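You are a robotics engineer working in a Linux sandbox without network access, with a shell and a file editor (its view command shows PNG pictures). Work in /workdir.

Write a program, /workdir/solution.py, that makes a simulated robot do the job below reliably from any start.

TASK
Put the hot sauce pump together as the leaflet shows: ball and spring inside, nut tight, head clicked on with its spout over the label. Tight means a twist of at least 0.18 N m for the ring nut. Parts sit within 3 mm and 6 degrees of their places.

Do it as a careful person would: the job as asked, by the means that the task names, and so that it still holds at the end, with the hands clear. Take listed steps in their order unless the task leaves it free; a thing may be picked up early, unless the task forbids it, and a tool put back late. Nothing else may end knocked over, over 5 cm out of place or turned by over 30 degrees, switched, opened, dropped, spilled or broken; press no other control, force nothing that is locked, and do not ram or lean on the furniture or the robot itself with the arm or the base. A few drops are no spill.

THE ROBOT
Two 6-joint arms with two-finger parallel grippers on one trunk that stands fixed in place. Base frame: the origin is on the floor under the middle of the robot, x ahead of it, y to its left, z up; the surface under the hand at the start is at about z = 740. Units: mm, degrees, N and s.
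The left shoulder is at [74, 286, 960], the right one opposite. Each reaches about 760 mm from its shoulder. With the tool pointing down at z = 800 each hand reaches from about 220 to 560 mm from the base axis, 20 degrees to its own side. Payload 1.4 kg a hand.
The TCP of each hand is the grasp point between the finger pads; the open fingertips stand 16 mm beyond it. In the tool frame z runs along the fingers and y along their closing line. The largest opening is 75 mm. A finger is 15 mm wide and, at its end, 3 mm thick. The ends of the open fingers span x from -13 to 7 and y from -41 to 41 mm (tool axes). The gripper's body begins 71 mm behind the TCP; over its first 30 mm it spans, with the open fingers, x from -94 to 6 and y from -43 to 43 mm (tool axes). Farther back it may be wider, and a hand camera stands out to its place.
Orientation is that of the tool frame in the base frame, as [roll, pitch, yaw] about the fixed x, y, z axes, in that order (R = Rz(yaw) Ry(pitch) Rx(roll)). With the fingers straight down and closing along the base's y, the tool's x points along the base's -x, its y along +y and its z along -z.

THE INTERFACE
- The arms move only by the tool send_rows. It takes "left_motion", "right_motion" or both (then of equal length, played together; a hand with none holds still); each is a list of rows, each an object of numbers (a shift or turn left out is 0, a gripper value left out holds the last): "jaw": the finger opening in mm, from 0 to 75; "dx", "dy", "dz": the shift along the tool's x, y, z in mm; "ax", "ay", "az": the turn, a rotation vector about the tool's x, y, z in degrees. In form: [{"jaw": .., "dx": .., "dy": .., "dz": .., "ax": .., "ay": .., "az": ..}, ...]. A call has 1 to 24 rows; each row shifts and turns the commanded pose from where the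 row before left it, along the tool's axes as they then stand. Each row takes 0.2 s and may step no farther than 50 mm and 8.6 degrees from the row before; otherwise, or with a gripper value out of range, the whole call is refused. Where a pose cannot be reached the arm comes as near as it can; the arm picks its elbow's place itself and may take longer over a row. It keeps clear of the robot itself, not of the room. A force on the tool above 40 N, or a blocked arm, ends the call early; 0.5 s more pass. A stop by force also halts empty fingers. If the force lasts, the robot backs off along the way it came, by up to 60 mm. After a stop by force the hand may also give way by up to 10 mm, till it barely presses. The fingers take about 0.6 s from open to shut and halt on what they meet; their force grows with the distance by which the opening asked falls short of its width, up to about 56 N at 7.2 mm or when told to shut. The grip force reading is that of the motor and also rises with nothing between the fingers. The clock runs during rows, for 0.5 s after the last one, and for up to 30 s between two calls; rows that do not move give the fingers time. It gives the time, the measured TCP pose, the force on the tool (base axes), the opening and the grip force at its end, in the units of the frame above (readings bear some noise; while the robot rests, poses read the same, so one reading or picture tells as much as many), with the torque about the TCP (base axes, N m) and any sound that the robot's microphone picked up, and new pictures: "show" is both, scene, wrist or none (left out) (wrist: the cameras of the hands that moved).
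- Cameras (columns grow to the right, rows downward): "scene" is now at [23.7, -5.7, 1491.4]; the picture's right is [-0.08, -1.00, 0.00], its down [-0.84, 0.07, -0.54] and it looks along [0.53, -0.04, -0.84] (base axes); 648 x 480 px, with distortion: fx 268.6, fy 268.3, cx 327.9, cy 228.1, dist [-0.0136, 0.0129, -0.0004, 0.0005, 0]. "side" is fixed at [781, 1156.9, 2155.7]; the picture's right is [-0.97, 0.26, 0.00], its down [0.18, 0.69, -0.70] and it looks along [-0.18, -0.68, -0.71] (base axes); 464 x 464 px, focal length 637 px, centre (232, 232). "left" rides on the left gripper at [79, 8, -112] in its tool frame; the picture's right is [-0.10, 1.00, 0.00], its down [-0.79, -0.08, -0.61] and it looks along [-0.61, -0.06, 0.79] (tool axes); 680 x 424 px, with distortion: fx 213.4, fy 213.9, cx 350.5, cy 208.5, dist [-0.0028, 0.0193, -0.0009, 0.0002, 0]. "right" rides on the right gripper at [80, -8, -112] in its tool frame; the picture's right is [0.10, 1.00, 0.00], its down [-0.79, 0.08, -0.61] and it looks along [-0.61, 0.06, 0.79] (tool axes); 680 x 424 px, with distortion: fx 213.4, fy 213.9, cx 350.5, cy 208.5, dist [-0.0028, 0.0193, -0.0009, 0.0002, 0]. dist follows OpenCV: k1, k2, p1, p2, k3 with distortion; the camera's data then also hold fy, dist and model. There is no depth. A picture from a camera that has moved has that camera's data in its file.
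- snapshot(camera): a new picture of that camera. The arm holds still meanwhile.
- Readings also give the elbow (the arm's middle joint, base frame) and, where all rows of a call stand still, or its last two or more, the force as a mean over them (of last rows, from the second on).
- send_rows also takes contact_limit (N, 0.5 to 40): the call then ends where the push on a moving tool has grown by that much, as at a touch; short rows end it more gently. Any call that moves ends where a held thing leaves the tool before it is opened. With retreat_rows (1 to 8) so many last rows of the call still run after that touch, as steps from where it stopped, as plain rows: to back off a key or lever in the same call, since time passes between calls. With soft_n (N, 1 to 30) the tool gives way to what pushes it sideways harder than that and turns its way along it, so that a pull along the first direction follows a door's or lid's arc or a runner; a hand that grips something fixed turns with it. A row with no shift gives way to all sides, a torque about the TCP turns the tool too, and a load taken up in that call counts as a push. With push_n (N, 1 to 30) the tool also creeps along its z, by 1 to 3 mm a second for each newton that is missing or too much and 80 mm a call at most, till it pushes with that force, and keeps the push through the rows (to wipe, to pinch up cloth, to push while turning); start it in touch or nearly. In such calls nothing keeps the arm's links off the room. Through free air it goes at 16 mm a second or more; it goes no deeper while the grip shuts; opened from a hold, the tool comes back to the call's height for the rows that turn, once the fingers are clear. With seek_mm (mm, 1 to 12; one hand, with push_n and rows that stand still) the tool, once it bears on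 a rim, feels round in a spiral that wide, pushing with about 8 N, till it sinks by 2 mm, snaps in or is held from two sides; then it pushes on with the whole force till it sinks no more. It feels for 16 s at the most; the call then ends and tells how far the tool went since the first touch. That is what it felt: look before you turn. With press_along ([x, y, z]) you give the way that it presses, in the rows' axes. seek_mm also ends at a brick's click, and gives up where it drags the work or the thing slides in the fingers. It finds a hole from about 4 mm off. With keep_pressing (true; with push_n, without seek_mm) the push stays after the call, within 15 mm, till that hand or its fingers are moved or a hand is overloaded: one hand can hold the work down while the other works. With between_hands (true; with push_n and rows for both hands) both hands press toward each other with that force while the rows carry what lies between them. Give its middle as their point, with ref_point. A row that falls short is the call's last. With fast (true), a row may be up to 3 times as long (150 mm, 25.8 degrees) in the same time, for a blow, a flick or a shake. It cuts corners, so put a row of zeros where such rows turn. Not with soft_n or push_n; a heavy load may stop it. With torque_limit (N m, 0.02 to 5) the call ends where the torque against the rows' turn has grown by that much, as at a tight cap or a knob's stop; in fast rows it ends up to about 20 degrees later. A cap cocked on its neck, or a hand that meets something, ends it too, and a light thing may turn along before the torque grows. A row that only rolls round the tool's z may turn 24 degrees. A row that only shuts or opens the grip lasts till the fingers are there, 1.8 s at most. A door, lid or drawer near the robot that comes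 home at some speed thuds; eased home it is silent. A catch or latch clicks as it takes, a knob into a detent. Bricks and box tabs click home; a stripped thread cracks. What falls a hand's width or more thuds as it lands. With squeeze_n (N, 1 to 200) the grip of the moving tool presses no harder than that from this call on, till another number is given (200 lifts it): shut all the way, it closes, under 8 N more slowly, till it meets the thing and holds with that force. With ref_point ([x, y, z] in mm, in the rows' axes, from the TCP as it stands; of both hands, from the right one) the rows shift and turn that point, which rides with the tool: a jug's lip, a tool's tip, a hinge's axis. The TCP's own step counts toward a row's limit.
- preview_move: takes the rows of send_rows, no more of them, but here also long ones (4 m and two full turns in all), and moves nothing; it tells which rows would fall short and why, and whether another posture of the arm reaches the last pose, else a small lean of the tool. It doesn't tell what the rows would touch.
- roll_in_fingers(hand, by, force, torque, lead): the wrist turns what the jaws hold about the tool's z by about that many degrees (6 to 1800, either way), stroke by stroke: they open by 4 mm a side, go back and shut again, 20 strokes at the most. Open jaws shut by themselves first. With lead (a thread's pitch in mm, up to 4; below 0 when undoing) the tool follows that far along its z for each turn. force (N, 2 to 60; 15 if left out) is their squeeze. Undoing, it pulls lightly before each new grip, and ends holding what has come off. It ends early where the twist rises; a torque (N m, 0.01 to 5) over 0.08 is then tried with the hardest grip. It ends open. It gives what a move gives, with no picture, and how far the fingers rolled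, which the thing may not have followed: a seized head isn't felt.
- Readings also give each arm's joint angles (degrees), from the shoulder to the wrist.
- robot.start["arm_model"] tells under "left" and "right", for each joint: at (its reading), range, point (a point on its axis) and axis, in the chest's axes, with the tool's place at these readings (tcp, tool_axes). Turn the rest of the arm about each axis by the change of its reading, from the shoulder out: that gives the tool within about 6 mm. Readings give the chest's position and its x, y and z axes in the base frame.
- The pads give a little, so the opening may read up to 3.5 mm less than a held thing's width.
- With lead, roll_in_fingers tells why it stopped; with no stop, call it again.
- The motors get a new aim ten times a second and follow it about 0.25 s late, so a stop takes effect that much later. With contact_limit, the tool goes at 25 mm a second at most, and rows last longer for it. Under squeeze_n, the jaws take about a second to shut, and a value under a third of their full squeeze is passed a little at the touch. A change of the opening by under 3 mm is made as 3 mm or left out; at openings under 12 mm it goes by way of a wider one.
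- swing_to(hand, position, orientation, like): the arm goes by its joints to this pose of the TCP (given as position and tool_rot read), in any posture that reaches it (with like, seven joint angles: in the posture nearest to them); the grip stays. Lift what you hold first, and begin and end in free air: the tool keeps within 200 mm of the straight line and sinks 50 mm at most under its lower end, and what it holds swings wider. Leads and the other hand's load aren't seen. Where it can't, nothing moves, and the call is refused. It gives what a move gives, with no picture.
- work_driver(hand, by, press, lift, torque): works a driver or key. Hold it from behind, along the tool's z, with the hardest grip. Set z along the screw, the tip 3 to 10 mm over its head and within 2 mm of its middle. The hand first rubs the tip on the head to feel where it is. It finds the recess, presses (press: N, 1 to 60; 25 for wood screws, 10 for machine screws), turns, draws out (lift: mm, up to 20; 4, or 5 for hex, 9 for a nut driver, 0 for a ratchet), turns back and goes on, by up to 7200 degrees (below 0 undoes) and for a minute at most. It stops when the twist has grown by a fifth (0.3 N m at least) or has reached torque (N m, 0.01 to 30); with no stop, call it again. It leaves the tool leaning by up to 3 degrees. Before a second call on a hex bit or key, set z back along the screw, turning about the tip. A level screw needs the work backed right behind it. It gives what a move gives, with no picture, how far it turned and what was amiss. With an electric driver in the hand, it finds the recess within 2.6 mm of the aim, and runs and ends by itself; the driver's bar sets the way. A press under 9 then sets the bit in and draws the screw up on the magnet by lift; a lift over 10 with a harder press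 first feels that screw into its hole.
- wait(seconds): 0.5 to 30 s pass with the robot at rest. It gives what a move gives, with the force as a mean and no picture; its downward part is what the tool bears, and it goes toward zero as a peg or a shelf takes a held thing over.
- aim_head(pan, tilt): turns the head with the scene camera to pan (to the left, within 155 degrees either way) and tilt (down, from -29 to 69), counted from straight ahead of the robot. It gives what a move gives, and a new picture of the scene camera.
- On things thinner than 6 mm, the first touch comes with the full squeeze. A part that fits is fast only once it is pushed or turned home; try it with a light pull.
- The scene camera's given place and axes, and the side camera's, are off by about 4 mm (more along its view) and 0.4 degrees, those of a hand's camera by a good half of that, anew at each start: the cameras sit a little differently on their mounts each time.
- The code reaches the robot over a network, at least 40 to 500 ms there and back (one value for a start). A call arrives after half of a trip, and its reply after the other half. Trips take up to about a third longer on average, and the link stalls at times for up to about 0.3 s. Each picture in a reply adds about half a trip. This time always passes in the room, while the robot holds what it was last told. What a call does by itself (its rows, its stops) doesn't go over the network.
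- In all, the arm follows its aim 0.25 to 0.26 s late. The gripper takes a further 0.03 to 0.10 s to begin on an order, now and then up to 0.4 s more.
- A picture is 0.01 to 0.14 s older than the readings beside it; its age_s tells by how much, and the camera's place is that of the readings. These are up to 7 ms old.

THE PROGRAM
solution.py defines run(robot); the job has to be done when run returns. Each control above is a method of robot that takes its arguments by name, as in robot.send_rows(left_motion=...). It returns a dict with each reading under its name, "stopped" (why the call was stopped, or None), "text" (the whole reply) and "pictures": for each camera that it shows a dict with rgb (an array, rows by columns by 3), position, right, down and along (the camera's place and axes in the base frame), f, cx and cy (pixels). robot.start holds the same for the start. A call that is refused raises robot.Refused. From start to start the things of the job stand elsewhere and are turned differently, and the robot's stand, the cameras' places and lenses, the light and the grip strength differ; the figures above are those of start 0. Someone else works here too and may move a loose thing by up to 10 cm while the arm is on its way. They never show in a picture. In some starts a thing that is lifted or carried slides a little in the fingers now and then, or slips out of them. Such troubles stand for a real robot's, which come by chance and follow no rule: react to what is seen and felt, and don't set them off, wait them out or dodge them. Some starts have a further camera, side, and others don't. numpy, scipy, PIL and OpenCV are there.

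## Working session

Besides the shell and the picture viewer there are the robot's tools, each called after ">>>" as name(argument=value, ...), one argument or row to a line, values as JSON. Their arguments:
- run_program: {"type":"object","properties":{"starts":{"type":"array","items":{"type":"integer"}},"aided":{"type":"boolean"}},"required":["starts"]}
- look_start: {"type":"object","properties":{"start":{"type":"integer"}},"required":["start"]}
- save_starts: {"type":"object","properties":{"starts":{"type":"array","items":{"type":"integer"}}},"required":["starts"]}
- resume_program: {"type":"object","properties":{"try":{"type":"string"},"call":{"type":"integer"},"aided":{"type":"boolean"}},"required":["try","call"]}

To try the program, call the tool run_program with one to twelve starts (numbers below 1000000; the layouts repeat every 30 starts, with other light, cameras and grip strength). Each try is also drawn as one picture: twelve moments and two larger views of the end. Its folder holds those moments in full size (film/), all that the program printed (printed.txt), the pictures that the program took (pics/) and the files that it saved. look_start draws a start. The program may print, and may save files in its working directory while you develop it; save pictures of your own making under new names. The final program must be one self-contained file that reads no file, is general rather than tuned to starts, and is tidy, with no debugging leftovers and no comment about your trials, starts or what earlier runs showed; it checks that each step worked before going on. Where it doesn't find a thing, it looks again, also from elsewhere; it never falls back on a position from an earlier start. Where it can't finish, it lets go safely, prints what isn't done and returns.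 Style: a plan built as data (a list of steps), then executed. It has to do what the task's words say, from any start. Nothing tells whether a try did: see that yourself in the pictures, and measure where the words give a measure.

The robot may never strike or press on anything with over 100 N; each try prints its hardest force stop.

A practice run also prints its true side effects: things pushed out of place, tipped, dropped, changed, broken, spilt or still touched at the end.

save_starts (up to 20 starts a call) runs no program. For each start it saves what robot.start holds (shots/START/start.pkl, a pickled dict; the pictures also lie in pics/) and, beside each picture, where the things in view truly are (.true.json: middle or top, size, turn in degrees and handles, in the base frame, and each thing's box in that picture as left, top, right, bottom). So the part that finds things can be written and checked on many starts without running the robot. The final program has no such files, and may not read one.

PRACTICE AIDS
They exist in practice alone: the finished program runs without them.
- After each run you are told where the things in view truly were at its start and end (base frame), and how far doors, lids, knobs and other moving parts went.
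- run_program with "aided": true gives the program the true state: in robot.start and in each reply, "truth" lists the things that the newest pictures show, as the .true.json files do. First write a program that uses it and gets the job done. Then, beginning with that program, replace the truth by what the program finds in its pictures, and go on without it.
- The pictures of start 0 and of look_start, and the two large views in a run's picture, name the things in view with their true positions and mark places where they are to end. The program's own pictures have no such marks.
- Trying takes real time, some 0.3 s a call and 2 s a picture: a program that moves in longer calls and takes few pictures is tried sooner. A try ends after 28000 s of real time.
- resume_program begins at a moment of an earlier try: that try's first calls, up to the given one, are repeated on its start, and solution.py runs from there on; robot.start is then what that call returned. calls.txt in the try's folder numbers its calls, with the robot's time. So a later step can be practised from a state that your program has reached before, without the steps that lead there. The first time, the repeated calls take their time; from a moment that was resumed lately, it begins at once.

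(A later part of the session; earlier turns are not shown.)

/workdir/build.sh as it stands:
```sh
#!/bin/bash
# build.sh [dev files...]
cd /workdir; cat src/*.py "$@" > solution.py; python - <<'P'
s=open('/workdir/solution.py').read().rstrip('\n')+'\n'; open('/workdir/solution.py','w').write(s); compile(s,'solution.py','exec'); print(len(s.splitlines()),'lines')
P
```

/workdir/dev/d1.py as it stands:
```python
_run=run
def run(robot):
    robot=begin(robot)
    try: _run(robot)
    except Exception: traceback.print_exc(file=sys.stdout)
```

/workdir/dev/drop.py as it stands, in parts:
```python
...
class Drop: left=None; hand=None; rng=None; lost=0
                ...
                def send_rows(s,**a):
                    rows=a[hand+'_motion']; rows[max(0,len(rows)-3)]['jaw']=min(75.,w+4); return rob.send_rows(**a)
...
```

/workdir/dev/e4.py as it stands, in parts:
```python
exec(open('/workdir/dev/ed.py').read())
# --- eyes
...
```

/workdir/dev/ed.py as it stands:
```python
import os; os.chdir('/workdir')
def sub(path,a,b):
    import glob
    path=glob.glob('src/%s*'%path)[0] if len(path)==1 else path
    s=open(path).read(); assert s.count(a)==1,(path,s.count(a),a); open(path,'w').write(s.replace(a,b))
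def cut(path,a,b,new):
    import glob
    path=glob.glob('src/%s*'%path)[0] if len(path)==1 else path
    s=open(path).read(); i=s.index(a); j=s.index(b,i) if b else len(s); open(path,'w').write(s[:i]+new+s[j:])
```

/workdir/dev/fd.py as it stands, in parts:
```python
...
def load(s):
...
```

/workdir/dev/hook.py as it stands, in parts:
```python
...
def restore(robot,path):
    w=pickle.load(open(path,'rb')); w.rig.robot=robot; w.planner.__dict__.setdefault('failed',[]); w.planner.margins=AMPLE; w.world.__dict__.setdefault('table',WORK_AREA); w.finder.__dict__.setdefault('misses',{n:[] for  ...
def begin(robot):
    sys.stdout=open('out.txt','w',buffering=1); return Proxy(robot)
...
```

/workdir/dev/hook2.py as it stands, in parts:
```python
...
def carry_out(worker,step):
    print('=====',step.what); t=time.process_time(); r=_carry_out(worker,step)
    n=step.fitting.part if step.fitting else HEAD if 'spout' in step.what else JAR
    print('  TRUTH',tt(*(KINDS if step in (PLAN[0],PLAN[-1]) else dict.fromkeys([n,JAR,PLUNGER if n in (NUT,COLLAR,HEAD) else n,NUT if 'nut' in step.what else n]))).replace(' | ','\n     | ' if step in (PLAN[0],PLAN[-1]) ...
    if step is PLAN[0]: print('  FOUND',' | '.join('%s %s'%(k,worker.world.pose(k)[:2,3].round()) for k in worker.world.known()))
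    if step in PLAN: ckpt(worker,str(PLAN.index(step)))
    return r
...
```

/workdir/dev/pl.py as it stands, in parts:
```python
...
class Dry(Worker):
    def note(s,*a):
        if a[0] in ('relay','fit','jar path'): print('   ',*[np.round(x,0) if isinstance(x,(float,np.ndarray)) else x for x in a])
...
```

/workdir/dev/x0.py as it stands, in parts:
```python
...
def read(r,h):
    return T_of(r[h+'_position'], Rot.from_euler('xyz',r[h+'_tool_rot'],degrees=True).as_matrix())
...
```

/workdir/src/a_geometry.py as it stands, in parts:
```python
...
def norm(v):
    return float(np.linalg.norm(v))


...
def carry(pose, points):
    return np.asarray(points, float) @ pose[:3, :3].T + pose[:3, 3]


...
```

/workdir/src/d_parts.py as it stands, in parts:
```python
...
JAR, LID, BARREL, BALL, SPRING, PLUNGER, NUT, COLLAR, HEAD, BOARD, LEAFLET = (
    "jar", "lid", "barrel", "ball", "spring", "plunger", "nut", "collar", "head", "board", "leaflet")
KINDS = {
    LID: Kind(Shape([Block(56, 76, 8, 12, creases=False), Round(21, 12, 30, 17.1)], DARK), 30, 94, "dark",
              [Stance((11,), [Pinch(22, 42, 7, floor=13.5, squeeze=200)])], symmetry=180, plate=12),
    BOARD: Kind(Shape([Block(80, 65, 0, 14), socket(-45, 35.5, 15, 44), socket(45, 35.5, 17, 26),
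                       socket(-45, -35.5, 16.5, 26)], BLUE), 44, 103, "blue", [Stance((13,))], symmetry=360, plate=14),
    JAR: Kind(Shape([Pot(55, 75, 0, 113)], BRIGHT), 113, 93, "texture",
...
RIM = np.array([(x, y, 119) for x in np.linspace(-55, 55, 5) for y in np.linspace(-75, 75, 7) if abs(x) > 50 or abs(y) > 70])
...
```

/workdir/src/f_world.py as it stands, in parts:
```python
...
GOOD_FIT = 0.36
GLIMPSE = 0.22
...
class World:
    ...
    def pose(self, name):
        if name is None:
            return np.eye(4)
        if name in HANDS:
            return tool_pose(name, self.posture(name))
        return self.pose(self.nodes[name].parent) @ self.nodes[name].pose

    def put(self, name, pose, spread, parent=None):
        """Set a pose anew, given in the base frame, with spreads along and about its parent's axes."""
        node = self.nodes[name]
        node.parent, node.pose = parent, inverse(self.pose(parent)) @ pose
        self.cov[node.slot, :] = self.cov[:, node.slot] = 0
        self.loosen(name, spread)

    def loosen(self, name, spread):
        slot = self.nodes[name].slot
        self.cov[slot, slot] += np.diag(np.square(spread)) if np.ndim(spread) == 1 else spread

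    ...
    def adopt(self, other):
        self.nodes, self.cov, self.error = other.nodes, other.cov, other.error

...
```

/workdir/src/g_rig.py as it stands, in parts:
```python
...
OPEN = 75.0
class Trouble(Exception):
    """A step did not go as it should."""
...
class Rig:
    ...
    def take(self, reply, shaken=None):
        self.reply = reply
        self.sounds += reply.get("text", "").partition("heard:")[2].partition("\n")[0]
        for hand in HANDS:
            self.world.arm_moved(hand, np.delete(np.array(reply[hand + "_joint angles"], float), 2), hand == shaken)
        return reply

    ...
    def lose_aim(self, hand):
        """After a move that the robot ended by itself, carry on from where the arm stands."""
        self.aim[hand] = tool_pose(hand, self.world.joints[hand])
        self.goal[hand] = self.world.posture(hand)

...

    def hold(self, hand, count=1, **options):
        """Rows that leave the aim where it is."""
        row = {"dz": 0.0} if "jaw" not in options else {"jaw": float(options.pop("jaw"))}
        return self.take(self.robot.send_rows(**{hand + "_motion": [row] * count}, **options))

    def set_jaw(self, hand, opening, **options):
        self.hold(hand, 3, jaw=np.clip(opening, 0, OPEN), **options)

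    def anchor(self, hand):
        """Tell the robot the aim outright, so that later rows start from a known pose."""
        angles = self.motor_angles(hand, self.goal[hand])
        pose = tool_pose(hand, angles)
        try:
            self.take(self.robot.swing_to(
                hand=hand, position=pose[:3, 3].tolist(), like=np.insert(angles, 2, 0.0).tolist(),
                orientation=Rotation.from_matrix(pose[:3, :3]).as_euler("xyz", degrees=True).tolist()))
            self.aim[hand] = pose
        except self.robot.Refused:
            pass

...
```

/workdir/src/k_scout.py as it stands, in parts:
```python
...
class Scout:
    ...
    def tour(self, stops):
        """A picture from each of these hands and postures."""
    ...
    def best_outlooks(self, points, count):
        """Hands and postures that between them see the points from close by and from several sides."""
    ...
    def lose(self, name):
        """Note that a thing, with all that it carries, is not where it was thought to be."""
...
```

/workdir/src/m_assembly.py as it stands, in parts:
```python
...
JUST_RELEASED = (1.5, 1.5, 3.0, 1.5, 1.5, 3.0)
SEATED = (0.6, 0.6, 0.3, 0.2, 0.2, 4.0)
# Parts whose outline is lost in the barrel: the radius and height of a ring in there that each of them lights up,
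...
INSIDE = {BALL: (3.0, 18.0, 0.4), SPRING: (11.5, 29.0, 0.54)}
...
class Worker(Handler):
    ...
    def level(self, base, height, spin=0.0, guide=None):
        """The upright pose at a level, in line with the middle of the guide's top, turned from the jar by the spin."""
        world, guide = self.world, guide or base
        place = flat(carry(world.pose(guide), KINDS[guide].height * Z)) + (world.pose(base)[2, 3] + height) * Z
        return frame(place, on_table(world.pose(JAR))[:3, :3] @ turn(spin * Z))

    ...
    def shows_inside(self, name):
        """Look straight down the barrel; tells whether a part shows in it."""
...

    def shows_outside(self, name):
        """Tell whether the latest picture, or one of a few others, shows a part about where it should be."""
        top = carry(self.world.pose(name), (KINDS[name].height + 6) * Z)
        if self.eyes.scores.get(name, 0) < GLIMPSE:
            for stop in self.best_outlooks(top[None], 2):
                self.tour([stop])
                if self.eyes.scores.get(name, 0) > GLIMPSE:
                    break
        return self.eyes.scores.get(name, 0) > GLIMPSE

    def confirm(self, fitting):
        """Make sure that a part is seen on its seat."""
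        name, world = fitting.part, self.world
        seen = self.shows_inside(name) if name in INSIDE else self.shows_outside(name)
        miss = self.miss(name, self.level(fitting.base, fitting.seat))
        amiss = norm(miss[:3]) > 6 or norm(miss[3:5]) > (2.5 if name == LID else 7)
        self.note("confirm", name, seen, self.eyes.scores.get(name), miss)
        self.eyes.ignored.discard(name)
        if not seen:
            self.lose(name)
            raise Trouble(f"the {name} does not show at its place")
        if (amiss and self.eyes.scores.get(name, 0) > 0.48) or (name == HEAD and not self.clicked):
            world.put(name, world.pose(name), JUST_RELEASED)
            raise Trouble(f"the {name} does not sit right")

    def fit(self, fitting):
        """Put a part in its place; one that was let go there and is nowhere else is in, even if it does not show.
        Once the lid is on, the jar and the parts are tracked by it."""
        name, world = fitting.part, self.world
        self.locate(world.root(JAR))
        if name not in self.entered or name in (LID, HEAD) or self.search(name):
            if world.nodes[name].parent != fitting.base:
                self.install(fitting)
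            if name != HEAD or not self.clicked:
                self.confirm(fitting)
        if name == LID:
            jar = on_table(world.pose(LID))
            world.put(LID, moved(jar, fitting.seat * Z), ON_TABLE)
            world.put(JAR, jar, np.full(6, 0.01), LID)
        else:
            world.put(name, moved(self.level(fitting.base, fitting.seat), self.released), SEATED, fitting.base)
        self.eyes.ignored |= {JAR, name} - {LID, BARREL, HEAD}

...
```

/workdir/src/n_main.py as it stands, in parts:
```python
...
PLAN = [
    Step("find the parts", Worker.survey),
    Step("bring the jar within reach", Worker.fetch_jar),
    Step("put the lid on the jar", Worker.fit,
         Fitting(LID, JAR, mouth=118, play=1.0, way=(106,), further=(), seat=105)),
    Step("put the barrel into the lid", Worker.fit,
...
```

```bash
cd /workdir && python - <<'E'
exec(open('/workdir/dev/ed.py').read())
cut('g',"    def hold(self","    def anchor(",'''    def hold(self, hand, count=1, **options):
        """Rows that leave the aim where it is."""
        row = {"dz": 0.0} if "jaw" not in options else {"jaw": float(options.pop("jaw"))}
        reply = self.take(self.robot.send_rows(**{hand + "_motion": [row] * count}, **options))
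        if reply["stopped"]:
            self.lose_aim(hand)
        return reply

    def set_jaw(self, hand, opening, **options):
        """Open or shut the fingers; a stop halts them, so the order is then given again."""
        for _ in range(3):
            if not self.hold(hand, 3, jaw=np.clip(opening, 0, OPEN), **options)["stopped"]:
                break

''')
cut('m',"    def shows_outside(self","    def fit(self",'''    def shows_outside(self, name):
        """Tell whether the latest picture, or one of a few others, shows a part about where it should be."""
        top = carry(self.world.pose(name), (KINDS[name].height + 6) * Z)
        if self.eyes.scores.get(name, 0) < GLIMPSE:
            for stop in self.best_outlooks(top[None], 2):
                self.tour([stop])
                if self.eyes.scores.get(name, 0) > GLIMPSE:
                    break
        return self.eyes.scores.get(name, 0) > GLIMPSE

    def shows_lid(self):
        """Look at the lid until two pictures show it well, and with that how it leans; tells whether any showed it."""
        scores = []
        self.world.loosen(LID, ON_THE_RIM)
        for stop in self.best_outlooks(carry(self.world.pose(JAR), RIM), 5):
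            self.tour([stop])
            scores.append(self.eyes.scores.get(LID, 0))
            self.note("lid", scores[-1], self.miss(LID, self.level(JAR, 105)))
            if sum(score > CLEAR_FIT for score in scores) == 2:
                break
        return max(scores) > GOOD_FIT

    def confirm(self, fitting):
        """Make sure that a part is seen on its seat."""
        name, world = fitting.part, self.world
        seen = self.shows_lid() if name == LID else self.shows_inside(name) if name in INSIDE else self.shows_outside(name)
        miss = self.miss(name, self.level(fitting.base, fitting.seat))
        amiss = norm(miss[:3]) > 6 or norm(miss[3:5]) > (LID_LEAN if name == LID else 7)
        self.note("confirm", name, seen, self.eyes.scores.get(name), miss)
        self.eyes.ignored.discard(name)
        if not seen:
            self.lose(name)
            raise Trouble(f"the {name} does not show at its place")
        if (amiss and (name == LID or self.eyes.scores.get(name, 0) > CLEAR_FIT)) or (name == HEAD and not self.clicked):
            world.put(name, world.pose(name), JUST_RELEASED)
            raise Trouble(f"the {name} does not sit right")

''')
sub('m',"SEATED = (","ON_THE_RIM = (2.5, 2.5, 2.5, 2.5, 2.5, 1.0)\nLID_LEAN = 1.8          # a lid that leans more than this has an edge on the jar's rim\nCLEAR_FIT = 0.48\nSEATED = (")
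E
cat > dev/d2.py <<'E'
def run(robot):
    robot=begin(robot)
    try:
        w=restore(robot,'/workdir/runs/046_start157/ck_2.pkl'); W=w.world
        h,rep,w0=pickle.load(open('/workdir/runs/046_start157/w076.pkl','rb')); W.adopt(w0); w.eyes.ignored-={JAR}
        for step in PLAN[2:4]:
            if not carry_out(w,step): print('Not done'); break
    except Exception: traceback.print_exc(file=sys.stdout)
E
./build.sh dev/hook.py dev/hook2.py dev/d2.py; grep -n "def track" -B2 -A3 src/i_eyes.py | head -3; grep -E "lid|brought" runs/046_start160/out.txt | sed -n '/put the lid/,/put the barrel/p' | cut -c1-200
```

```text
2801 lines
41-        return self.scores
42-
43:    def track(self, hand, name, closely=False):
===== put the lid on the jar
  [106 317s] fit lid left 18.56663869529466 0.0
    pic 45 l lid 0.72 head 0.88
    pic 46 l lid 0.70 head 0.94
    pic 47 l lid 0.74
    pic 48 l lid 0.73
   after pick lid [430, 204] z[769, 801] yaw-14.0 tilt1
    pic 49 l lid 0.40 board 0.67 jar 0.88 nut 0.74 collar 0.68
    pic 50 l lid 0.38 board 0.71 jar 0.85 nut 0.76 collar 0.72
  [122 362s] brought 138 [-3.11 -0.58  0.14  0.13  0.21 -0.5 ]
    pic 51 l lid 0.45 board 0.68 jar 0.92 nut 0.75 collar 0.79
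  [123 367s] brought 118 [-1.11  0.8  -4.54  0.29  0.17 -0.09]
    pic 52 l lid 0.39 board 0.69 jar 0.91 nut 0.75 collar 0.80
  [124 372s] brought 118 [-1.39 -0.12 -0.18  0.11  0.29 -0.13]
    pic 53 l lid 0.43 board 0.69 jar 0.90 nut 0.75 collar 0.82
  [125 376s] brought 118 [-1.55  0.96 -2.17  0.31  0.28  0.1 ]
    pic 54 l lid 0.45 board 0.71 jar 0.91 nut 0.76 collar 0.81
  [126 380s] brought 118 [-1.1   0.2  -0.89  0.05  0.23 -0.05]
    pic 55 l lid 0.47 board 0.69 jar 0.66 nut 0.75 collar 0.81
  [127 384s] brought 106 [ 0.33 -5.67  2.94 -0.24  0.   -1.8 ]
    pic 56 l lid 0.42 board 0.72 jar 0.66 nut 0.78 collar 0.79
  [130 390s] confirm lid True 0.41690918359477885 [ 1.27 -4.26  1.72  0.3  -0.65 -1.24]
  TRUTH lid [305, -65] z[845, 875] yaw-170.0 tilt0 | jar [305, -64] z[740, 853] yaw-170.0 tilt0 cpu 4
===== put the barrel into the lid
```

>>> resume_program(
  try="runs/046_start157",
  call=152,
  aided=true,
)

```text
start 157: the program ran to its end; ended at 650 s after 62 calls; force stops 1, the hardest at 40 N; side effects: none; picture: runs/047_start157/film.png
truly, at the start (base frame, mm): steel sauce jar middle [633.0, -53.0, 796.0], turned -175.0 degrees; pump lid middle [704.0, 198.0, 755.0], turned 98.0 degrees; pump barrel middle [406.0, -117.0, 792.0], turned -60.0 degrees; valve ball middle [433.0, -51.0, 747.0], turned -170.0 degrees; pump spring middle [520.0, -505.0, 760.0], turned -70.0 degrees; pump plunger middle [448.0, -349.0, 780.0], turned -141.0 degrees; portion collar middle [453.0, 198.0, 747.0], turned -36.0 degrees; ring nut middle [652.0, -505.0, 750.0], turned 9.0 degrees; spout head middle [544.0, 154.0, 754.0], turned 17.0 degrees; drying board middle [488.0, -212.0, 762.0], turned -92.0 degrees
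truly, at the end (base frame, mm): steel sauce jar middle [313.0, -16.0, 796.0], turned -177.0 degrees; pump lid middle [313.0, -17.0, 860.0], turned 3.0 degrees; pump barrel middle [313.0, -17.0, 826.0], turned -39.0 degrees; valve ball middle [291.0, -153.0, 747.0], turned -134.0 degrees; portion collar middle [453.0, 198.0, 747.0], turned -36.0 degrees; ring nut middle [652.0, -505.0, 750.0], turned 9.0 degrees; spout head middle [544.0, 154.0, 754.0], turned 17.0 degrees; drying board middle [488.0, -212.0, 762.0], turned -92.0 degrees
```

```bash
cd /workdir; cut -c1-200 runs/047_start157/out.txt | head -60
```

```text
===== put the lid on the jar
      shifted barrel 0.20->0.81 [ 1.64  2.22  4.26  0.27  0.38 -0.74]
    pic 1 r lid 0.66 board 0.69 jar 0.54 barrel 0.81
  [4 478s] lid 0.6649232445674264 [-3.82 -0.9   5.5  -0.46  4.53 -1.36]
    pic 2 r lid 0.76 barrel 0.73 ball 0.90
  [5 482s] lid 0.7646118369531312 [-4.03 -0.11  5.32 -0.26  4.84 -1.51]
  [5 482s] confirm lid True 0.7646118369531312 [-4.03 -0.11  5.32 -0.26  4.84 -1.51]
  !! TROUBLE the lid does not sit right @ confirm < fit < carry_out < carry_out < run
put the lid on the jar: the lid does not sit right
  recover; truth: lid [309, -16] z[845, 884] yaw2.0 tilt4 | jar [313, -16] z[740, 853] yaw-177.0 tilt0 | nut [652, -505] z[740, 761] yaw9.0 tilt0 | head [544, 154] z[740, 769] yaw17.0 tilt0 | collar [
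    pic 3 r lid 0.79 ball 0.90
  [9 488s] fit lid right 16.83841037628489 10.0
    pic 4 r lid 0.76 board 0.68
    pic 5 r lid 0.73 board 0.61
    pic 6 r lid 0.68 board 0.63
  [15 504s] pick miss [ 0.22  0.63 -0.13]
  [17 507s] grip 40.2 53.0
    pic 7 r lid 0.75 board 0.63
   after pick lid [306, -18] z[872, 913] yaw3.0 tilt5
    pic 8 r lid 0.63 board 0.72 jar 0.60
    pic 9 r lid 0.69 board 0.63
  [22 523s] brought 138 [-2.03 -1.89 -5.65 -0.67  0.64  0.02]
    pic 10 r lid 0.66 board 0.64
  [23 528s] brought 118 [-1.05 -0.88 -0.29 -0.17  0.29  0.05]
    pic 11 r lid 0.64 board 0.64
  [24 532s] brought 118 [-0.47 -1.69 -1.55 -0.27  0.13 -0.23]
    pic 12 r lid 0.63 board 0.64
  [25 536s] brought 118 [ 0.55 -1.41 -1.36 -0.26  0.05  0.02]
    pic 13 r lid 0.61 board 0.64
  [26 540s] brought 118 [ 0.43  0.06 -0.5  -0.05  0.06 -0.1 ]
    pic 14 r lid 0.62 board 0.63
  [27 544s] brought 106 [ 0.87 -0.31  2.82  0.13 -0.22 -0.25]
    pic 15 r lid 0.65 board 0.66
      shifted jar 0.30->0.75 [ 2.26 -3.96  1.97  0.42  1.56 -1.02]
    pic 16 l lid 0.54 jar 0.75 collar 0.52
  [34 562s] lid 0.5354714815795901 [ 1.   -1.56  0.26 -0.35  0.56  0.09]
    pic 17 r lid 0.64 barrel 0.70 ball 0.84
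  [38 572s] lid 0.6396825095130171 [-0.85  1.17  1.06 -0.08  0.69 -0.16]
  [38 572s] confirm lid True 0.6396825095130171 [-0.85  1.17  1.06 -0.08  0.69 -0.16]
  TRUTH lid [313, -16] z[845, 875] yaw3.0 tilt0 | jar [313, -16] z[740, 853] yaw-177.0 tilt0 cpu 7
CKPT 2 call 38
===== put the barrel into the lid
  [38 572s] fit barrel right 17.21786987694939 20.0
    pic 18 r lid 0.77 board 0.66 barrel 0.74 plunger 0.75 ball 0.85
    pic 19 r lid 0.74 board 0.66 barrel 0.77 plunger 0.80 ball 0.84
    pic 20 r lid 0.75 board 0.69 barrel 0.76 plunger 0.76 spring 0.71 ball 0.75
  [44 590s] pick miss [ 0.55 -1.01 -0.32]
  [46 593s] grip 38.0 36.9
    pic 21 r lid 0.77 board 0.65 barrel 0.72 plunger 0.77 ball 0.82
   after pick barrel [350, -209] z[773, 877] yaw-69.0 tilt1
    pic 22 r lid 0.76 board 0.68 barrel 0.75
    pic 23 r lid 0.65 barrel 0.75
  [51 608s] brought 55 [-2.47 -1.48 -2.74 -0.42  0.45  0.17]
    pic 24 r lid 0.65 board 0.68 barrel 0.76
  [52 613s] brought 35 [-3.05 -2.01 -4.37 -0.59  0.61 -0.09]
    pic 25 r lid 0.66 board 0.66 barrel 0.76
  [53 617s] brought 35 [-0.9  -0.73 -2.19 -0.34  0.11  0.02]
    pic 26 r lid 0.66 board 0.65 barrel 0.75
  [54 621s] brought 22 [ 0.02  0.61 -0.    0.06 -0.09  0.39]
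    pic 27 r lid 0.60 board 0.68 barrel 0.74
```

```bash
cd /workdir && rm -rf bak/14; cp -r src bak/14; ./build.sh dev/hook.py dev/hook2.py dev/d1.py; cat > dev/rep.sh <<'E'
cd /workdir; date; for d in runs/$1_*; do echo "#### $d"; grep -E "TROUBLE|EXC|s\] spout|confirm lid|slipped|Not done" $d/out.txt | sed -E 's/; the commanded pose is now the measured one//; s/([0-9]\.[0-9][0-9])[0-9]+/\1/g' | cut -c1-190 | uniq -c | head -${N:-24}; tail -13 $d/out.txt | grep -E "head \[|ball \[" | paste -sd' '; done
E
```

```text
2798 lines
```

>>> run_program(
  starts=[153,154,158,159,161,162],
  aided=true,
)

```text
start 153: the program ran to its end; ended at 1361 s after 444 calls; force stops 0; side effects: none; picture: runs/048_start153/film.png
truly, at the start (base frame, mm): steel sauce jar middle [403.0, -108.0, 796.0], turned -74.0 degrees; pump lid middle [500.0, 93.0, 755.0], turned 85.0 degrees; pump barrel middle [578.0, -446.0, 792.0], turned -28.0 degrees; valve ball middle [405.0, -226.0, 747.0], turned -93.0 degrees; pump spring middle [657.0, -277.0, 760.0], turned -88.0 degrees; pump plunger middle [574.0, -293.0, 794.0], turned -142.0 degrees; portion collar middle [396.0, 183.0, 747.0], turned -89.0 degrees; ring nut middle [366.0, -368.0, 750.0], turned 41.0 degrees; spout head middle [542.0, 258.0, 754.0], turned -180.0 degrees; drying board middle [535.0, -305.0, 762.0], turned -94.0 degrees
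truly, at the end (base frame, mm): steel sauce jar middle [312.0, -60.0, 796.0], turned -73.0 degrees; pump lid middle [312.0, -60.0, 860.0], turned 106.0 degrees; pump barrel middle [311.0, -60.0, 826.0], turned 28.0 degrees; pump spring middle [311.0, -61.0, 825.0], turned -59.0 degrees; pump plunger middle [312.0, -60.0, 885.0], turned -96.0 degrees; portion collar middle [311.0, -60.0, 889.0], turned -125.0 degrees; ring nut middle [312.0, -60.0, 871.0], turned 83.0 degrees; spout head middle [271.0, -71.0, 927.0], turned -74.0 degrees; drying board middle [535.0, -304.0, 762.0], turned -93.0 degrees

start 154: the program ran to its end; ended at 1184 s after 360 calls; force stops 0; side effects: none; picture: runs/048_start154/film.png
truly, at the start (base frame, mm): steel sauce jar middle [346.0, -123.0, 796.0], turned 90.0 degrees; pump lid middle [429.0, 75.0, 755.0], turned -80.0 degrees; pump barrel middle [603.0, 16.0, 792.0], turned 9.0 degrees; valve ball middle [354.0, -239.0, 747.0], turned 27.0 degrees; pump spring middle [592.0, -144.0, 760.0], turned 52.0 degrees; pump plunger middle [399.0, -29.0, 780.0], turned 169.0 degrees; portion collar middle [506.0, -52.0, 747.0], turned -179.0 degrees; ring nut middle [423.0, -511.0, 750.0], turned 74.0 degrees; spout head middle [583.0, 296.0, 754.0], turned 8.0 degrees; drying board middle [470.0, -280.0, 762.0], turned -90.0 degrees
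truly, at the end (base frame, mm): steel sauce jar middle [346.0, -123.0, 796.0], turned 90.0 degrees; pump lid middle [346.0, -123.0, 860.0], turned -91.0 degrees; pump barrel middle [346.0, -123.0, 826.0], turned -76.0 degrees; pump spring middle [346.0, -123.0, 825.0], turned 66.0 degrees; pump plunger middle [345.0, -123.0, 885.0], turned 121.0 degrees; portion collar middle [346.0, -123.0, 889.0], turned 140.0 degrees; ring nut middle [346.0, -123.0, 871.0], turned 122.0 degrees; spout head middle [388.0, -124.0, 926.0], turned 89.0 degrees; drying board middle [470.0, -280.0, 762.0], turned -90.0 degrees

start 158: the program ran to its end; ended at 1237 s after 407 calls; force stops 1, the hardest at 40 N; side effects: none; picture: runs/048_start158/film.png
truly, at the start (base frame, mm): steel sauce jar middle [437.0, -117.0, 796.0], turned -90.0 degrees; pump lid middle [337.0, 84.0, 755.0], turned -110.0 degrees; pump barrel middle [527.0, -306.0, 792.0], turned 90.0 degrees; valve ball middle [558.0, -584.0, 747.0], turned -84.0 degrees; pump spring middle [410.0, -469.0, 760.0], turned 172.0 degrees; pump plunger middle [588.0, -277.0, 780.0], turned 151.0 degrees; portion collar middle [665.0, -15.0, 747.0], turned -173.0 degrees; ring nut middle [448.0, -231.0, 750.0], turned -95.0 degrees; spout head middle [633.0, 103.0, 754.0], turned -66.0 degrees; red tape gun middle [379.0, 709.0, 769.0], turned 10.0 degrees; drying board middle [536.0, -402.0, 762.0], turned -85.0 degrees
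truly, at the end (base frame, mm): steel sauce jar middle [308.0, -52.0, 796.0], turned -88.0 degrees; pump lid middle [309.0, -52.0, 860.0], turned -89.0 degrees; portion collar middle [309.0, -52.0, 889.0], turned -117.0 degrees; ring nut middle [309.0, -52.0, 871.0], turned -68.0 degrees; spout head middle [266.0, -54.0, 926.0], turned -88.0 degrees; drying board middle [536.0, -402.0, 762.0], turned -85.0 degrees; red tape gun middle [379.0, 709.0, 769.0], turned 10.0 degrees

start 159: the program ran to its end; ended at 1930 s after 565 calls; force stops 3, the hardest at 54 N; side effects: none; picture: runs/048_start159/film.png
truly, at the start (base frame, mm): steel sauce jar middle [505.0, -163.0, 796.0], turned -100.0 degrees; pump lid middle [411.0, 2.0, 755.0], turned -81.0 degrees; pump barrel middle [360.0, -136.0, 792.0], turned 30.0 degrees; valve ball middle [436.0, -538.0, 747.0], turned -11.0 degrees; pump spring middle [337.0, -259.0, 760.0], turned -141.0 degrees; pump plunger middle [566.0, -375.0, 780.0], turned 18.0 degrees; portion collar middle [386.0, -103.0, 747.0], turned 105.0 degrees; ring nut middle [469.0, -484.0, 750.0], turned -170.0 degrees; spout head middle [614.0, 141.0, 754.0], turned 77.0 degrees; drying board middle [470.0, -330.0, 762.0], turned -90.0 degrees
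truly, at the end (base frame, mm): steel sauce jar middle [312.0, 60.0, 796.0], turned -101.0 degrees; pump lid middle [312.0, 60.0, 860.0], turned -102.0 degrees; portion collar middle [311.0, 60.0, 889.0], turned 132.0 degrees; ring nut middle [312.0, 60.0, 871.0], turned -98.0 degrees; spout head middle [270.0, 69.0, 926.0], turned -102.0 degrees; drying board middle [470.0, -330.0, 762.0], turned -90.0 degrees

start 161: the program ran to its end; ended at 1937 s after 583 calls; force stops 0; side effects: none; picture: runs/048_start161/film.png
truly, at the start (base frame, mm): steel sauce jar middle [489.0, -141.0, 796.0], turned 17.0 degrees; pump lid middle [500.0, 65.0, 755.0], turned -112.0 degrees; pump barrel middle [362.0, -37.0, 792.0], turned -54.0 degrees; valve ball middle [392.0, -359.0, 747.0], turned 151.0 degrees; pump spring middle [629.0, -304.0, 774.0], turned -40.0 degrees; pump plunger middle [606.0, -146.0, 780.0], turned 77.0 degrees; portion collar middle [348.0, -167.0, 747.0], turned -157.0 degrees; ring nut middle [396.0, -519.0, 750.0], turned 1.0 degrees; spout head middle [443.0, 233.0, 754.0], turned 76.0 degrees; drying board middle [576.0, -344.0, 762.0], turned -71.0 degrees
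truly, at the end (base frame, mm): steel sauce jar middle [312.0, -52.0, 796.0], turned 19.0 degrees; pump lid middle [312.0, -53.0, 860.0], turned -161.0 degrees; pump barrel middle [313.0, -53.0, 826.0], turned -55.0 degrees; pump spring middle [313.0, -54.0, 825.0], turned -39.0 degrees; pump plunger middle [313.0, -53.0, 885.0], turned 145.0 degrees; portion collar middle [312.0, -53.0, 889.0], turned 86.0 degrees; ring nut middle [312.0, -53.0, 871.0], turned 73.0 degrees; spout head middle [327.0, -93.0, 926.0], turned 20.0 degrees; drying board middle [576.0, -344.0, 762.0], turned -71.0 degrees; red tape gun middle [329.0, 759.0, 769.0], turned 10.0 degrees

start 162: the program ran to its end; ended at 1507 s after 460 calls; force stops 0; side effects: none; picture: runs/048_start162/film.png
truly, at the start (base frame, mm): steel sauce jar middle [470.0, -50.0, 796.0], turned -98.0 degrees; pump lid middle [448.0, 127.0, 755.0], turned 85.0 degrees; pump barrel middle [409.0, -346.0, 792.0], turned 102.0 degrees; valve ball middle [545.0, -386.0, 747.0], turned -42.0 degrees; pump spring middle [292.0, -155.0, 751.0], turned 73.0 degrees; pump plunger middle [598.0, -43.0, 780.0], turned 107.0 degrees; portion collar middle [566.0, 185.0, 747.0], turned 133.0 degrees; ring nut middle [632.0, -127.0, 750.0], turned 30.0 degrees; spout head middle [518.0, 294.0, 754.0], turned -167.0 degrees; drying board middle [378.0, -246.0, 762.0], turned -95.0 degrees
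truly, at the end (base frame, mm): steel sauce jar middle [311.0, -58.0, 796.0], turned -97.0 degrees; pump lid middle [311.0, -58.0, 860.0], turned 83.0 degrees; pump plunger middle [311.0, -58.0, 885.0], turned 105.0 degrees; portion collar middle [310.0, -58.0, 889.0], turned 76.0 degrees; ring nut middle [311.0, -58.0, 871.0], turned 27.0 degrees; spout head middle [269.0, -52.0, 926.0], turned -97.0 degrees; drying board middle [378.0, -246.0, 762.0], turned -95.0 degrees
```

```bash
bash /workdir/dev/rep.sh 048
```

```text
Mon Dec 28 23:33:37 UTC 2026
#### runs/048_start153
      1   [85 280s] confirm lid True 0.59 [ 1.27 -1.41  1.09 -0.07  0.58  0.3 ]
      1   !! TROUBLE the head is not where it was @ give_lost < expect < close_on < pick < install
      1   !! TROUBLE the left arm stopped: stopped in row 7 (left hand): the held thing left the tool @ play < travel < go_to < set_down < relay
      1   [423 1314s] spout [ 0.2   0.03 -0.   -0.24  2.01 -0.12] 66.80
      1   [442 1356s] spout [ 1.18  0.8  -0.01 -0.53  2.02  0.06] 66.36
     | head [271, -71] z[912, 943] yaw-74.0 tilt1      | ball [311, -61] z[784, 802] yaw-65.0 tilt11 cpu 0
#### runs/048_start154
      1   [53 202s] confirm lid True 0.64 [-0.63  0.21  1.39 -0.43  0.43 -0.17]
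      1   [358 1179s] spout [ 0.09  0.18 -0.    0.57  0.63 -0.7 ] 67.24
     | head [388, -124] z[912, 941] yaw89.0 tilt0      | ball [345, -124] z[785, 801] yaw-176.0 tilt5 cpu 0
#### runs/048_start158
      1   [88 267s] confirm lid True 0.74 [-0.26  1.23 -0.6   0.32 -0.13  0.45]
      1   !! TROUBLE the right arm stopped: stopped in row 7 (right hand): the force on the tool passed its limit at 40 N (the readings are from after the stop) @ play < ease < settle < set_down < r
      1   [405 1232s] spout [ 1.23  0.59 -0.01 -0.6  -0.22  0.97] 66.66
     | head [266, -54] z[910, 942] yaw-88.0 tilt1      | ball [307, -52] z[786, 800] yaw-84.0 tilt177 cpu 0
#### runs/048_start159
      1   !! TROUBLE the lid does not go in @ insert < install < fit < carry_out < carry_out
      1   [247 909s] confirm lid True 0.56 [ 0.9  -0.11  1.75 -0.06  0.27 -0.07]
      1   !! TROUBLE the left arm stopped: stopped in row 3 (left hand): the force on the tool passed its limit at 43 N (the readings are from after the stop) @ play < ease < press_home < install < 
      1   !! TROUBLE the left arm stopped: stopped in row 6 (left hand): the force on the tool passed its limit at 49 N (the readings are from after the stop) @ play < ease < press_home < install < 
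      1   !! TROUBLE the left arm stopped: stopped in row 6 (left hand): the force on the tool passed its limit at 54 N (the readings are from after the stop) @ play < ease < press_home < install < 
      1   !! TROUBLE the head does not click on @ press_home < install < fit < carry_out < carry_out
      1   [563 1924s] spout [ 0.49 -0.24 -0.   -0.83 -0.19  0.2 ] 66.86
     | head [270, 69] z[911, 941] yaw-102.0 tilt1      | ball [310, 61] z[784, 802] yaw76.0 tilt12 cpu 0
#### runs/048_start161
      1   [118 392s] confirm lid True 0.60 [ 0.05 -0.4   2.62 -0.24  0.48 -0.39]
      2   !! TROUBLE the collar does not go in @ insert < install < fit < carry_out < carry_out
      1   !! TROUBLE the right arm stopped: stopped in row 16 (right hand): the held thing left the tool @ play < travel < go_to < set_down < put_back
      1   [581 1932s] spout [ 2.24  0.37  0.02 -0.21 -0.42  0.01] 65.51
     | head [327, -93] z[910, 942] yaw20.0 tilt1      | ball [313, -52] z[781, 804] yaw162.0 tilt109 cpu 0
#### runs/048_start162
      1   [99 355s] confirm lid True 0.85 [-1.78  1.45  2.51  0.36  0.39  0.15]
      1   [439 1456s] spout [ 0.88  0.36 -0.01 -1.98  0.19  0.37] 66.78
      1   [458 1501s] spout [ 0.87  0.38 -0.01 -1.97  0.41  0.4 ] 66.58
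     | head [269, -52] z[910, 942] yaw-97.0 tilt1      | ball [314, -61] z[786, 800] yaw11.0 tilt3 cpu 0
```

```bash
cd /workdir && sed -n '/===== put the lid/,/===== put the barrel/p' runs/048_start159/out.txt | grep -v "pick miss" | sed -E 's/([0-9]\.[0-9][0-9])[0-9]+/\1/g; s/ +/ /g' | cut -c1-150 | awk '/pic/{printf "%s ||",$0; next}{print}' | cut -c1-260 | head -90
```

```text
===== put the lid on the jar
 [109 375s] fit lid left 15.91 0.0
 pic 45 l lid 0.67 jar 0.65 || pic 46 l lid 0.63 jar 0.55 || pic 47 l lid 0.59 || [119 404s] grip 40.8 52.3
 pic 48 l lid 0.61 jar 0.56 || after pick lid [355, 251] z[773, 803] yaw-117.0 tilt0 || shifted jar 0.00->0.55 [ 2.94 -3.96 -0.7 -0.42 1.94 -1.81]
 pic 49 l lid 0.53 jar 0.55 barrel 0.27 || pic 50 l lid 0.64 collar 0.73 barrel 0.67 spring 0.58 || [124 420s] brought 138 [ 0.49 2.57 -1.31 0.54 0.02 0.06]
 pic 51 l lid 0.66 collar 0.73 barrel 0.66 spring 0.61 || [125 425s] brought 118 [-0.52 2.23 -2.15 0.61 0.22 0. ]
 pic 52 l lid 0.65 collar 0.72 barrel 0.65 spring 0.62 || [126 429s] brought 118 [-1.54 2.12 -2.31 0.5 0.4 0.08]
 pic 53 l lid 0.66 collar 0.71 barrel 0.67 spring 0.69 || [127 434s] brought 118 [-0.23 1.04 -0.95 0.26 0.22 -0.08]
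 shifted lid 0.00->0.66 [-0.14 -0.66 -0.78 2.3 0.03 -1.1 ]
 pic 54 l lid 0.66 collar 0.74 barrel 0.67 spring 0.67 || [128 438s] brought 106 [-0.6 0.84 7.88 -0.9 1.89 0.47]
 pic 55 l lid 0.63 collar 0.71 barrel 0.69 spring 0.66 || [130 446s] brought 138 [-0.63 1.48 -1.51 0.33 0.36 0.09]
 pic 56 l lid 0.52 jar 0.57 barrel 0.44 || pic 57 l lid 0.62 collar 0.73 barrel 0.68 spring 0.70 || [134 459s] brought 138 [ 0.49 0.21 0.27 0.07 -0.09 0.06]
 pic 58 l lid 0.64 collar 0.71 barrel 0.66 spring 0.66 || [135 464s] brought 118 [-1.42 1.03 -2.27 0.42 0.31 -0.09]
 pic 59 l lid 0.61 collar 0.71 barrel 0.65 spring 0.65 || [136 468s] brought 118 [-0.88 -0.13 -0.63 0.09 -0.03 -0.13]
 pic 60 l lid 0.60 collar 0.71 barrel 0.67 spring 0.61 || [137 472s] brought 106 [-0.66 -1.62 8.36 -1.11 0.8 -0.09]
 shifted lid 0.00->0.64 [ 0.1 -0.12 -0.9 1.64 1.83 -1.14]
 pic 61 l lid 0.64 collar 0.70 barrel 0.70 spring 0.63 || pic 62 l lid 0.61 collar 0.71 barrel 0.67 spring 0.59 || [141 498s] brought 106 [-2.74 -1.71 9.82 -1.04 0.61 0.17]
 pic 63 l lid 0.61 collar 0.66 barrel 0.67 spring 0.62 || [143 505s] brought 138 [-1.26 1.02 -1.43 0.25 0.28 -0.08]
 pic 64 l lid 0.53 jar 0.59 || pic 65 l lid 0.60 collar 0.70 barrel 0.66 spring 0.64 || [147 518s] brought 138 [-0.05 0.48 -0.32 0.12 0.02 -0.08]
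 pic 66 l lid 0.62 collar 0.69 barrel 0.68 spring 0.63 || [148 523s] brought 118 [-0.82 0.55 -1.1 0.25 0.14 0.16]
 pic 67 l lid 0.62 collar 0.69 barrel 0.67 spring 0.60 || [149 528s] brought 106 [-0.19 -2.87 8.63 -1.28 -0.06 -0.42]
 shifted lid 0.00->0.58 [-0.37 -0.58 -0.63 2.47 -0.65 -0.69]
 pic 68 l lid 0.58 jar 0.65 collar 0.70 barrel 0.68 spring 0.65 || pic 69 l lid 0.60 collar 0.71 barrel 0.68 spring 0.62 || [153 553s] brought 106 [-0.58 -5.88 8.06 -1.95 0.25 -0.84]
 pic 70 l lid 0.61 collar 0.72 barrel 0.67 spring 0.59 || [155 560s] brought 138 [-2.12 0.72 -2.74 0.29 0.68 -0.05]
 pic 71 l lid 0.57 jar 0.61 barrel 0.42 || pic 72 l lid 0.61 collar 0.66 barrel 0.68 spring 0.64 || [159 573s] brought 138 [-1.09 1.5 -2.73 0.33 0.35 -0.07]
 pic 73 l lid 0.61 collar 0.72 barrel 0.68 spring 0.63 || [160 578s] brought 118 [-1.53 0.27 -1.27 0.14 0.26 -0.08]
 pic 74 l lid 0.62 collar 0.72 barrel 0.70 spring 0.63 || [161 583s] brought 118 [-0.77 -0.01 -0.69 0.1 0.11 -0.1 ]
 pic 75 l lid 0.61 collar 0.72 barrel 0.67 spring 0.61 || [162 587s] brought 106 [-0.27 -3. 9.19 -1.15 -0. -0.38]
 shifted lid 0.00->0.59 [ 0.02 -0.61 -0.95 2.82 0.31 -0.42]
 pic 76 l lid 0.59 collar 0.67 barrel 0.66 spring 0.68 || pic 77 l lid 0.60 collar 0.72 barrel 0.67 spring 0.65 || [166 613s] brought 106 [-1.01 0.29 5.66 -0.57 0.52 -2.32]
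 pic 78 l lid 0.61 collar 0.69 barrel 0.67 spring 0.65 || [168 620s] brought 138 [-0.66 -0.17 -1.96 0.17 0.3 0.07]
 pic 79 l lid 0.62 jar 0.65 || pic 80 l lid 0.61 collar 0.69 barrel 0.68 spring 0.59 || [172 633s] brought 138 [-0.94 0.91 -3.62 0.43 0.37 -0.04]
 pic 81 l lid 0.62 collar 0.72 barrel 0.67 spring 0.62 || [173 638s] brought 118 [-0.11 -0.2 0.15 0.06 0.04 0.13]
 pic 82 l lid 0.60 collar 0.69 barrel 0.68 spring 0.63 || [174 643s] brought 106 [ 0.97 -4.71 9.89 -1.52 -0.26 -0.26]
 shifted lid 0.00->0.58 [-0.16 -0.69 -0.45 2.8 -0.46 -0.19]
 pic 83 l lid 0.58 collar 0.73 barrel 0.67 spring 0.62 || pic 84 l lid 0.56 collar 0.70 barrel 0.69 spring 0.60 || [178 668s] brought 106 [ 2.35 -4.29 10.32 -1.85 -0.5 0.09]
 pic 85 l lid 0.61 collar 0.67 barrel 0.67 spring 0.68 || [180 675s] brought 138 [-2.01 0.18 -2.14 0.24 0.4 0.04]
 !! TROUBLE the lid does not go in @ insert < install < fit < carry_out < carry_out
put the lid on the jar: the lid does not go in
 recover; truth: lid [310, 59] z[872, 902] yaw-98.0 tilt0 | jar [312, 60] z[740, 853] yaw-101.0 tilt0 | nut [469, -484] z[740, 761] yaw-170.0 tilt0 | 
 pic 86 l lid 0.65 jar 0.72 collar 0.63 barrel 0.69 || pic 87 l lid 0.69 jar 0.56 head 0.58 || pic 88 l lid 0.71 head 0.72 || pic 89 l lid 0.71 head 0.75 || [188 698s] set down [-0.26 0.89 1.37 0.08 0.31 0.38]
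 pic 90 l lid 0.66 jar 0.57 head 0.64 || after set_down lid [355, 220] z[740, 770] yaw-117.0 tilt0
 [192 706s] fit lid left 15.80 0.0
 pic 91 l lid 0.63 jar 0.63 || pic 92 l lid 0.64 jar 0.65 || pic 93 l lid 0.61 jar 0.59 || pic 94 l lid 0.60 jar 0.56 || [201 730s] grip 40.5 51.7
 pic 95 l lid 0.63 jar 0.63 || after pick lid [354, 220] z[773, 804] yaw-117.0 tilt0 || pic 96 l lid 0.53 jar 0.52 head 0.77 || pic 97 l lid 0.64 collar 0.65 barrel 0.68 || [206 748s] brought 138 [-0.47 -0.15 -1.82 0.26 0.1 -0.2 ]
 pic 98 l lid 0.66 collar 0.64 barrel 0.66 spring 0.65 || [207 753s] brought 118 [-1.7 0.53 -2.28 0.35 0.2 -0.15]
 pic 99 l lid 0.65 collar 0.63 barrel 0.66 spring 0.69 || [208 757s] brought 118 [-1.65 0.48 -1.23 0.38 0.17 -0.14]
 pic 100 l lid 0.66 collar 0.65 barrel 0.68 spring 0.71 || [209 762s] brought 118 [-1.88 -0.13 -0.97 0.26 0.2 -0.19]
 pic 101 l lid 0.66 collar 0.69 barrel 0.68 spring 0.69 || [210 766s] brought 118 [-1.93 -0.17 -1.32 0.22 0.3 -0.24]
 pic 102 l lid 0.66 collar 0.62 barrel 0.67 spring 0.69 || [211 770s] brought 118 [-0.53 -0.02 0.28 0.18 -0.07 -0.18]
 pic 103 l lid 0.64 collar 0.68 barrel 0.68 spring 0.66 || [212 775s] brought 106 [ 0.22 -3.96 8.69 -1.07 0.25 -1.1 ]
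 pic 104 l lid 0.64 collar 0.63 barrel 0.69 || [214 782s] brought 138 [-0.18 0.53 -1.85 0.22 0.08 0.03]
 pic 105 l lid 0.53 jar 0.57 head 0.75 || pic 106 l lid 0.63 collar 0.62 barrel 0.69 || [218 795s] brought 138 [ 0.86 0.75 0.4 0.14 -0.26 0.02]
 pic 107 l lid 0.66 collar 0.70 barrel 0.66 spring 0.64 || [219 800s] brought 118 [-2.24 1.16 -1.81 0.37 0.35 0.11]
 pic 108 l lid 0.68 collar 0.68 barrel 0.67 spring 0.68 || [220 804s] brought 118 [-1.59 1.02 -2.14 0.33 0.27 0.01]
 pic 109 l lid 0.66 collar 0.66 barrel 0.68 spring 0.67 || [221 809s] brought 118 [-0.42 -0.31 -0.77 0.06 0.08 -0.09]
 shifted lid 0.00->0.65 [-0.03 -0.17 -0.36 0.69 -0.74 0.77]
 pic 110 l lid 0.65 collar 0.67 barrel 0.69 spring 0.71 || [222 813s] brought 106 [ 0.1 -3.3 8.68 -1.17 0.28 -1.27]
 pic 111 l lid 0.00 jar 0.00 collar 0.66 barrel 0.67 spring 0.69 || shifted lid 0.00->0.59 [-0.03 -1.27 -1.04 3.85 -1.58 1.5 ]
 pic 112 l lid 0.59 collar 0.68 barrel 0.69 spring 0.68 || [226 838s] brought 106 [ 0.03 -4.97 10.64 -1.46 3.39 -2.35]
 pic 113 l lid 0.59 collar 0.60 barrel 0.67 || [228 846s] brought 138 [ 0.08 -0.56 -0.23 0.01 0.14 -0.01]
 pic 114 l lid 0.55 jar 0.59 head 0.75 || pic 115 l lid 0.57 collar 0.64 barrel 0.67 || [232 859s] brought 138 [ 0.4 0.76 -1.4 0.17 0.08 0.09]
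 pic 116 l lid 0.64 collar 0.71 barrel 0.69 spring 0.64 || [233 864s] brought 118 [-0.59 1.05 -1.83 0.2 0.21 0.19]
 pic 117 l lid 0.64 collar 0.70 barrel 0.68 spring 0.63 || [234 868s] brought 118 [-0.76 1.54 -1.43 0.42 0.31 -0.06]
 pic 118 l lid 0.60 collar 0.66 barrel 0.67 spring 0.55 || [235 873s] brought 118 [-0.11 0.93 -0.8 0.18 0.22 0.2 ]
 pic 119 l lid 0.60 collar 0.73 barrel 0.68 spring 0.65 || [236 877s] brought 106 [ 1.13 1.2 2.28 0. -0.37 -0.38]
 pic 120 l lid 0.62 collar 0.65 barrel 0.69 || pic 121 r lid 0.85 collar 0.86 barrel 0.65 || [243 897s] lid 0.84 [ 2.08 0.51 0.84 -0.46 0.57 -0.25]
 pic 122 l lid 0.57 || [247 909s] lid 0.56 [ 0.9 -0.11 1.75 -0.06 0.27 -0.07]
 [247 909s] confirm lid True 0.56 [ 0.9 -0.11 1.75 -0.06 0.27 -0.07]
 TRUTH lid [311, 60] z[845, 875] yaw-101.0 tilt0 | jar [312, 60] z[740, 853] yaw-101.0 tilt0 cpu 31
CKPT 2 call 247
===== put the barrel into the lid
```

```bash
cd /workdir && sed -n '/===== click/,/===== turn the/p' runs/048_start159/out.txt | grep -v "pick miss" | sed -E 's/([0-9]\.[0-9][0-9])[0-9]+/\1/g; s/ +/ /g' | cut -c1-150 | awk '/pic [0-9]/{printf "%s ||",$0; next}{print}' | cut -c1-220 | head -70
```

```text
===== click the head on
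 [486 1708s] fit head left 37.70 10.0
 pic 218 l head 0.75 || pic 219 l head 0.67 || pic 220 l head 0.68 || pic 221 l head 0.65 || [498 1744s] grip 36.5 51.9
 pic 222 l head 0.72 || after pick head [612, 150] z[760, 792] yaw83.0 tilt2
 pic 223 l lid 0.60 head 0.70 || pic 224 l lid 0.97 head 0.65 || [504 1767s] brought 106 [-2.85 0.6 -0.04 0.19 -0.15 1.42]
 pic 225 l lid 0.97 head 0.67 || [505 1772s] brought 86 [-1.67 0.23 -2.14 0.35 0.41 -0.11]
 pic 226 l lid 0.96 head 0.65 || [506 1776s] brought 86 [-1.2 0.1 -0.61 0.22 0.16 -0.18]
 pic 227 l lid 0.96 head 0.66 || [507 1781s] brought 86 [ 0.48 0.1 -0.81 0.14 0.17 0.13]
 pic 228 l lid 0.96 head 0.66 || [508 1785s] brought 73 [-0.11 -0.05 2.3 -0.24 -0.03 0.07]
 [509 1788s] pressed 10 [0.3, 1.9, 12.4] 
 [510 1790s] pressed 16 [-1.9, 1.4, 17.7] 
 [511 1792s] pressed 21 [-0.1, 0.0, 23.5] 
 [512 1794s] pressed 25 [-0.5, 0.2, 26.9] 
 [513 1796s] pressed 29 [-0.6, 0.0, 29.2] 
 [514 1798s] pressed 33 [-1.7, 0.7, 33.0] 
 [515 1800s] pressed 37 [-4.0, 1.7, 36.4] 
 STOPPED send_rows stopped in row 3 (left hand): the force on the tool passed its limit at 43 N (the readings are from after the stop); the commanded 
 !! TROUBLE the left arm stopped: stopped in row 3 (left hand): the force on the tool passed its limit at 43 N (the readings are from after the stop);
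 [517 1802s] pressed 44 [0.3, -0.7, -0.1] 
 STOPPED send_rows stopped in row 6 (left hand): the force on the tool passed its limit at 49 N (the readings are from after the stop); the commanded 
 !! TROUBLE the left arm stopped: stopped in row 6 (left hand): the force on the tool passed its limit at 49 N (the readings are from after the stop);
 [519 1805s] pressed 52 [1.3, -0.8, 0.9] 
 STOPPED send_rows stopped in row 6 (left hand): the force on the tool passed its limit at 54 N (the readings are from after the stop); the commanded 
 !! TROUBLE the left arm stopped: stopped in row 6 (left hand): the force on the tool passed its limit at 54 N (the readings are from after the stop);
 [521 1808s] pressed 60 [-0.8, 0.1, 0.7] 
 pic 229 l lid 0.96 head 0.83 || !! TROUBLE the head does not click on @ press_home < install < fit < carry_out < carry_out
click the head on: the head does not click on
 recover; truth: lid [312, 60] z[845, 875] yaw-102.0 tilt0 | jar [312, 60] z[740, 853] yaw-101.0 tilt0 | nut [312, 60] z[861, 882] yaw-98.0 tilt0 | he
 pic 230 l lid 0.97 head 0.79 || pic 231 l head 0.89 || pic 232 l head 0.90 || pic 233 l head 0.89 || [530 1834s] set down [ 1.81 0.25 0.93 0.06 -0.33 -0.06]
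 pic 234 l head 0.90 || after set_down head [317, 246] z[740, 769] yaw-118.0 tilt0
 [534 1842s] fit head left 17.48 10.0
 pic 235 l lid 0.34 head 0.79 || pic 236 l lid 0.16 head 0.76 || pic 237 l head 0.72 || [542 1864s] grip 37.0 51.8
 pic 238 l lid 0.19 head 0.85 || after pick head [316, 247] z[773, 803] yaw-118.0 tilt0
 pic 239 l lid 0.79 head 0.85 || pic 240 l lid 0.89 head 0.83 || [547 1883s] brought 106 [ 1.01 -0.3 -1.17 0.02 -0.03 -0.08]
 pic 241 l lid 0.88 head 0.74 || [548 1888s] brought 86 [-0.17 -0.02 -2.17 0.02 0.39 -0.04]
 pic 242 l lid 0.89 head 0.77 || [549 1892s] brought 73 [ 1.51 -0.76 4.12 -0.39 -0.34 -0.06]
 [550 1895s] pressed 10 [0.7, -1.0, 13.7] 
 [551 1897s] pressed 16 [0.1, 0.5, 16.1] 
 SOUND ['heard: snap']
 [552 1899s] pressed 21 [-1.1, -0.1, 20.7] snap
 pic 243 l lid 0.83 head 0.76 || TRUTH head [270, 69] z[911, 941] yaw-102.0 tilt1 | jar [312, 60] z[740, 853] yaw-101.0 tilt0 | plunger [311, 60] z[845, 926] yaw76.0 tilt0 cpu 7
CKPT 10 call 556
===== turn the spout over the label
```

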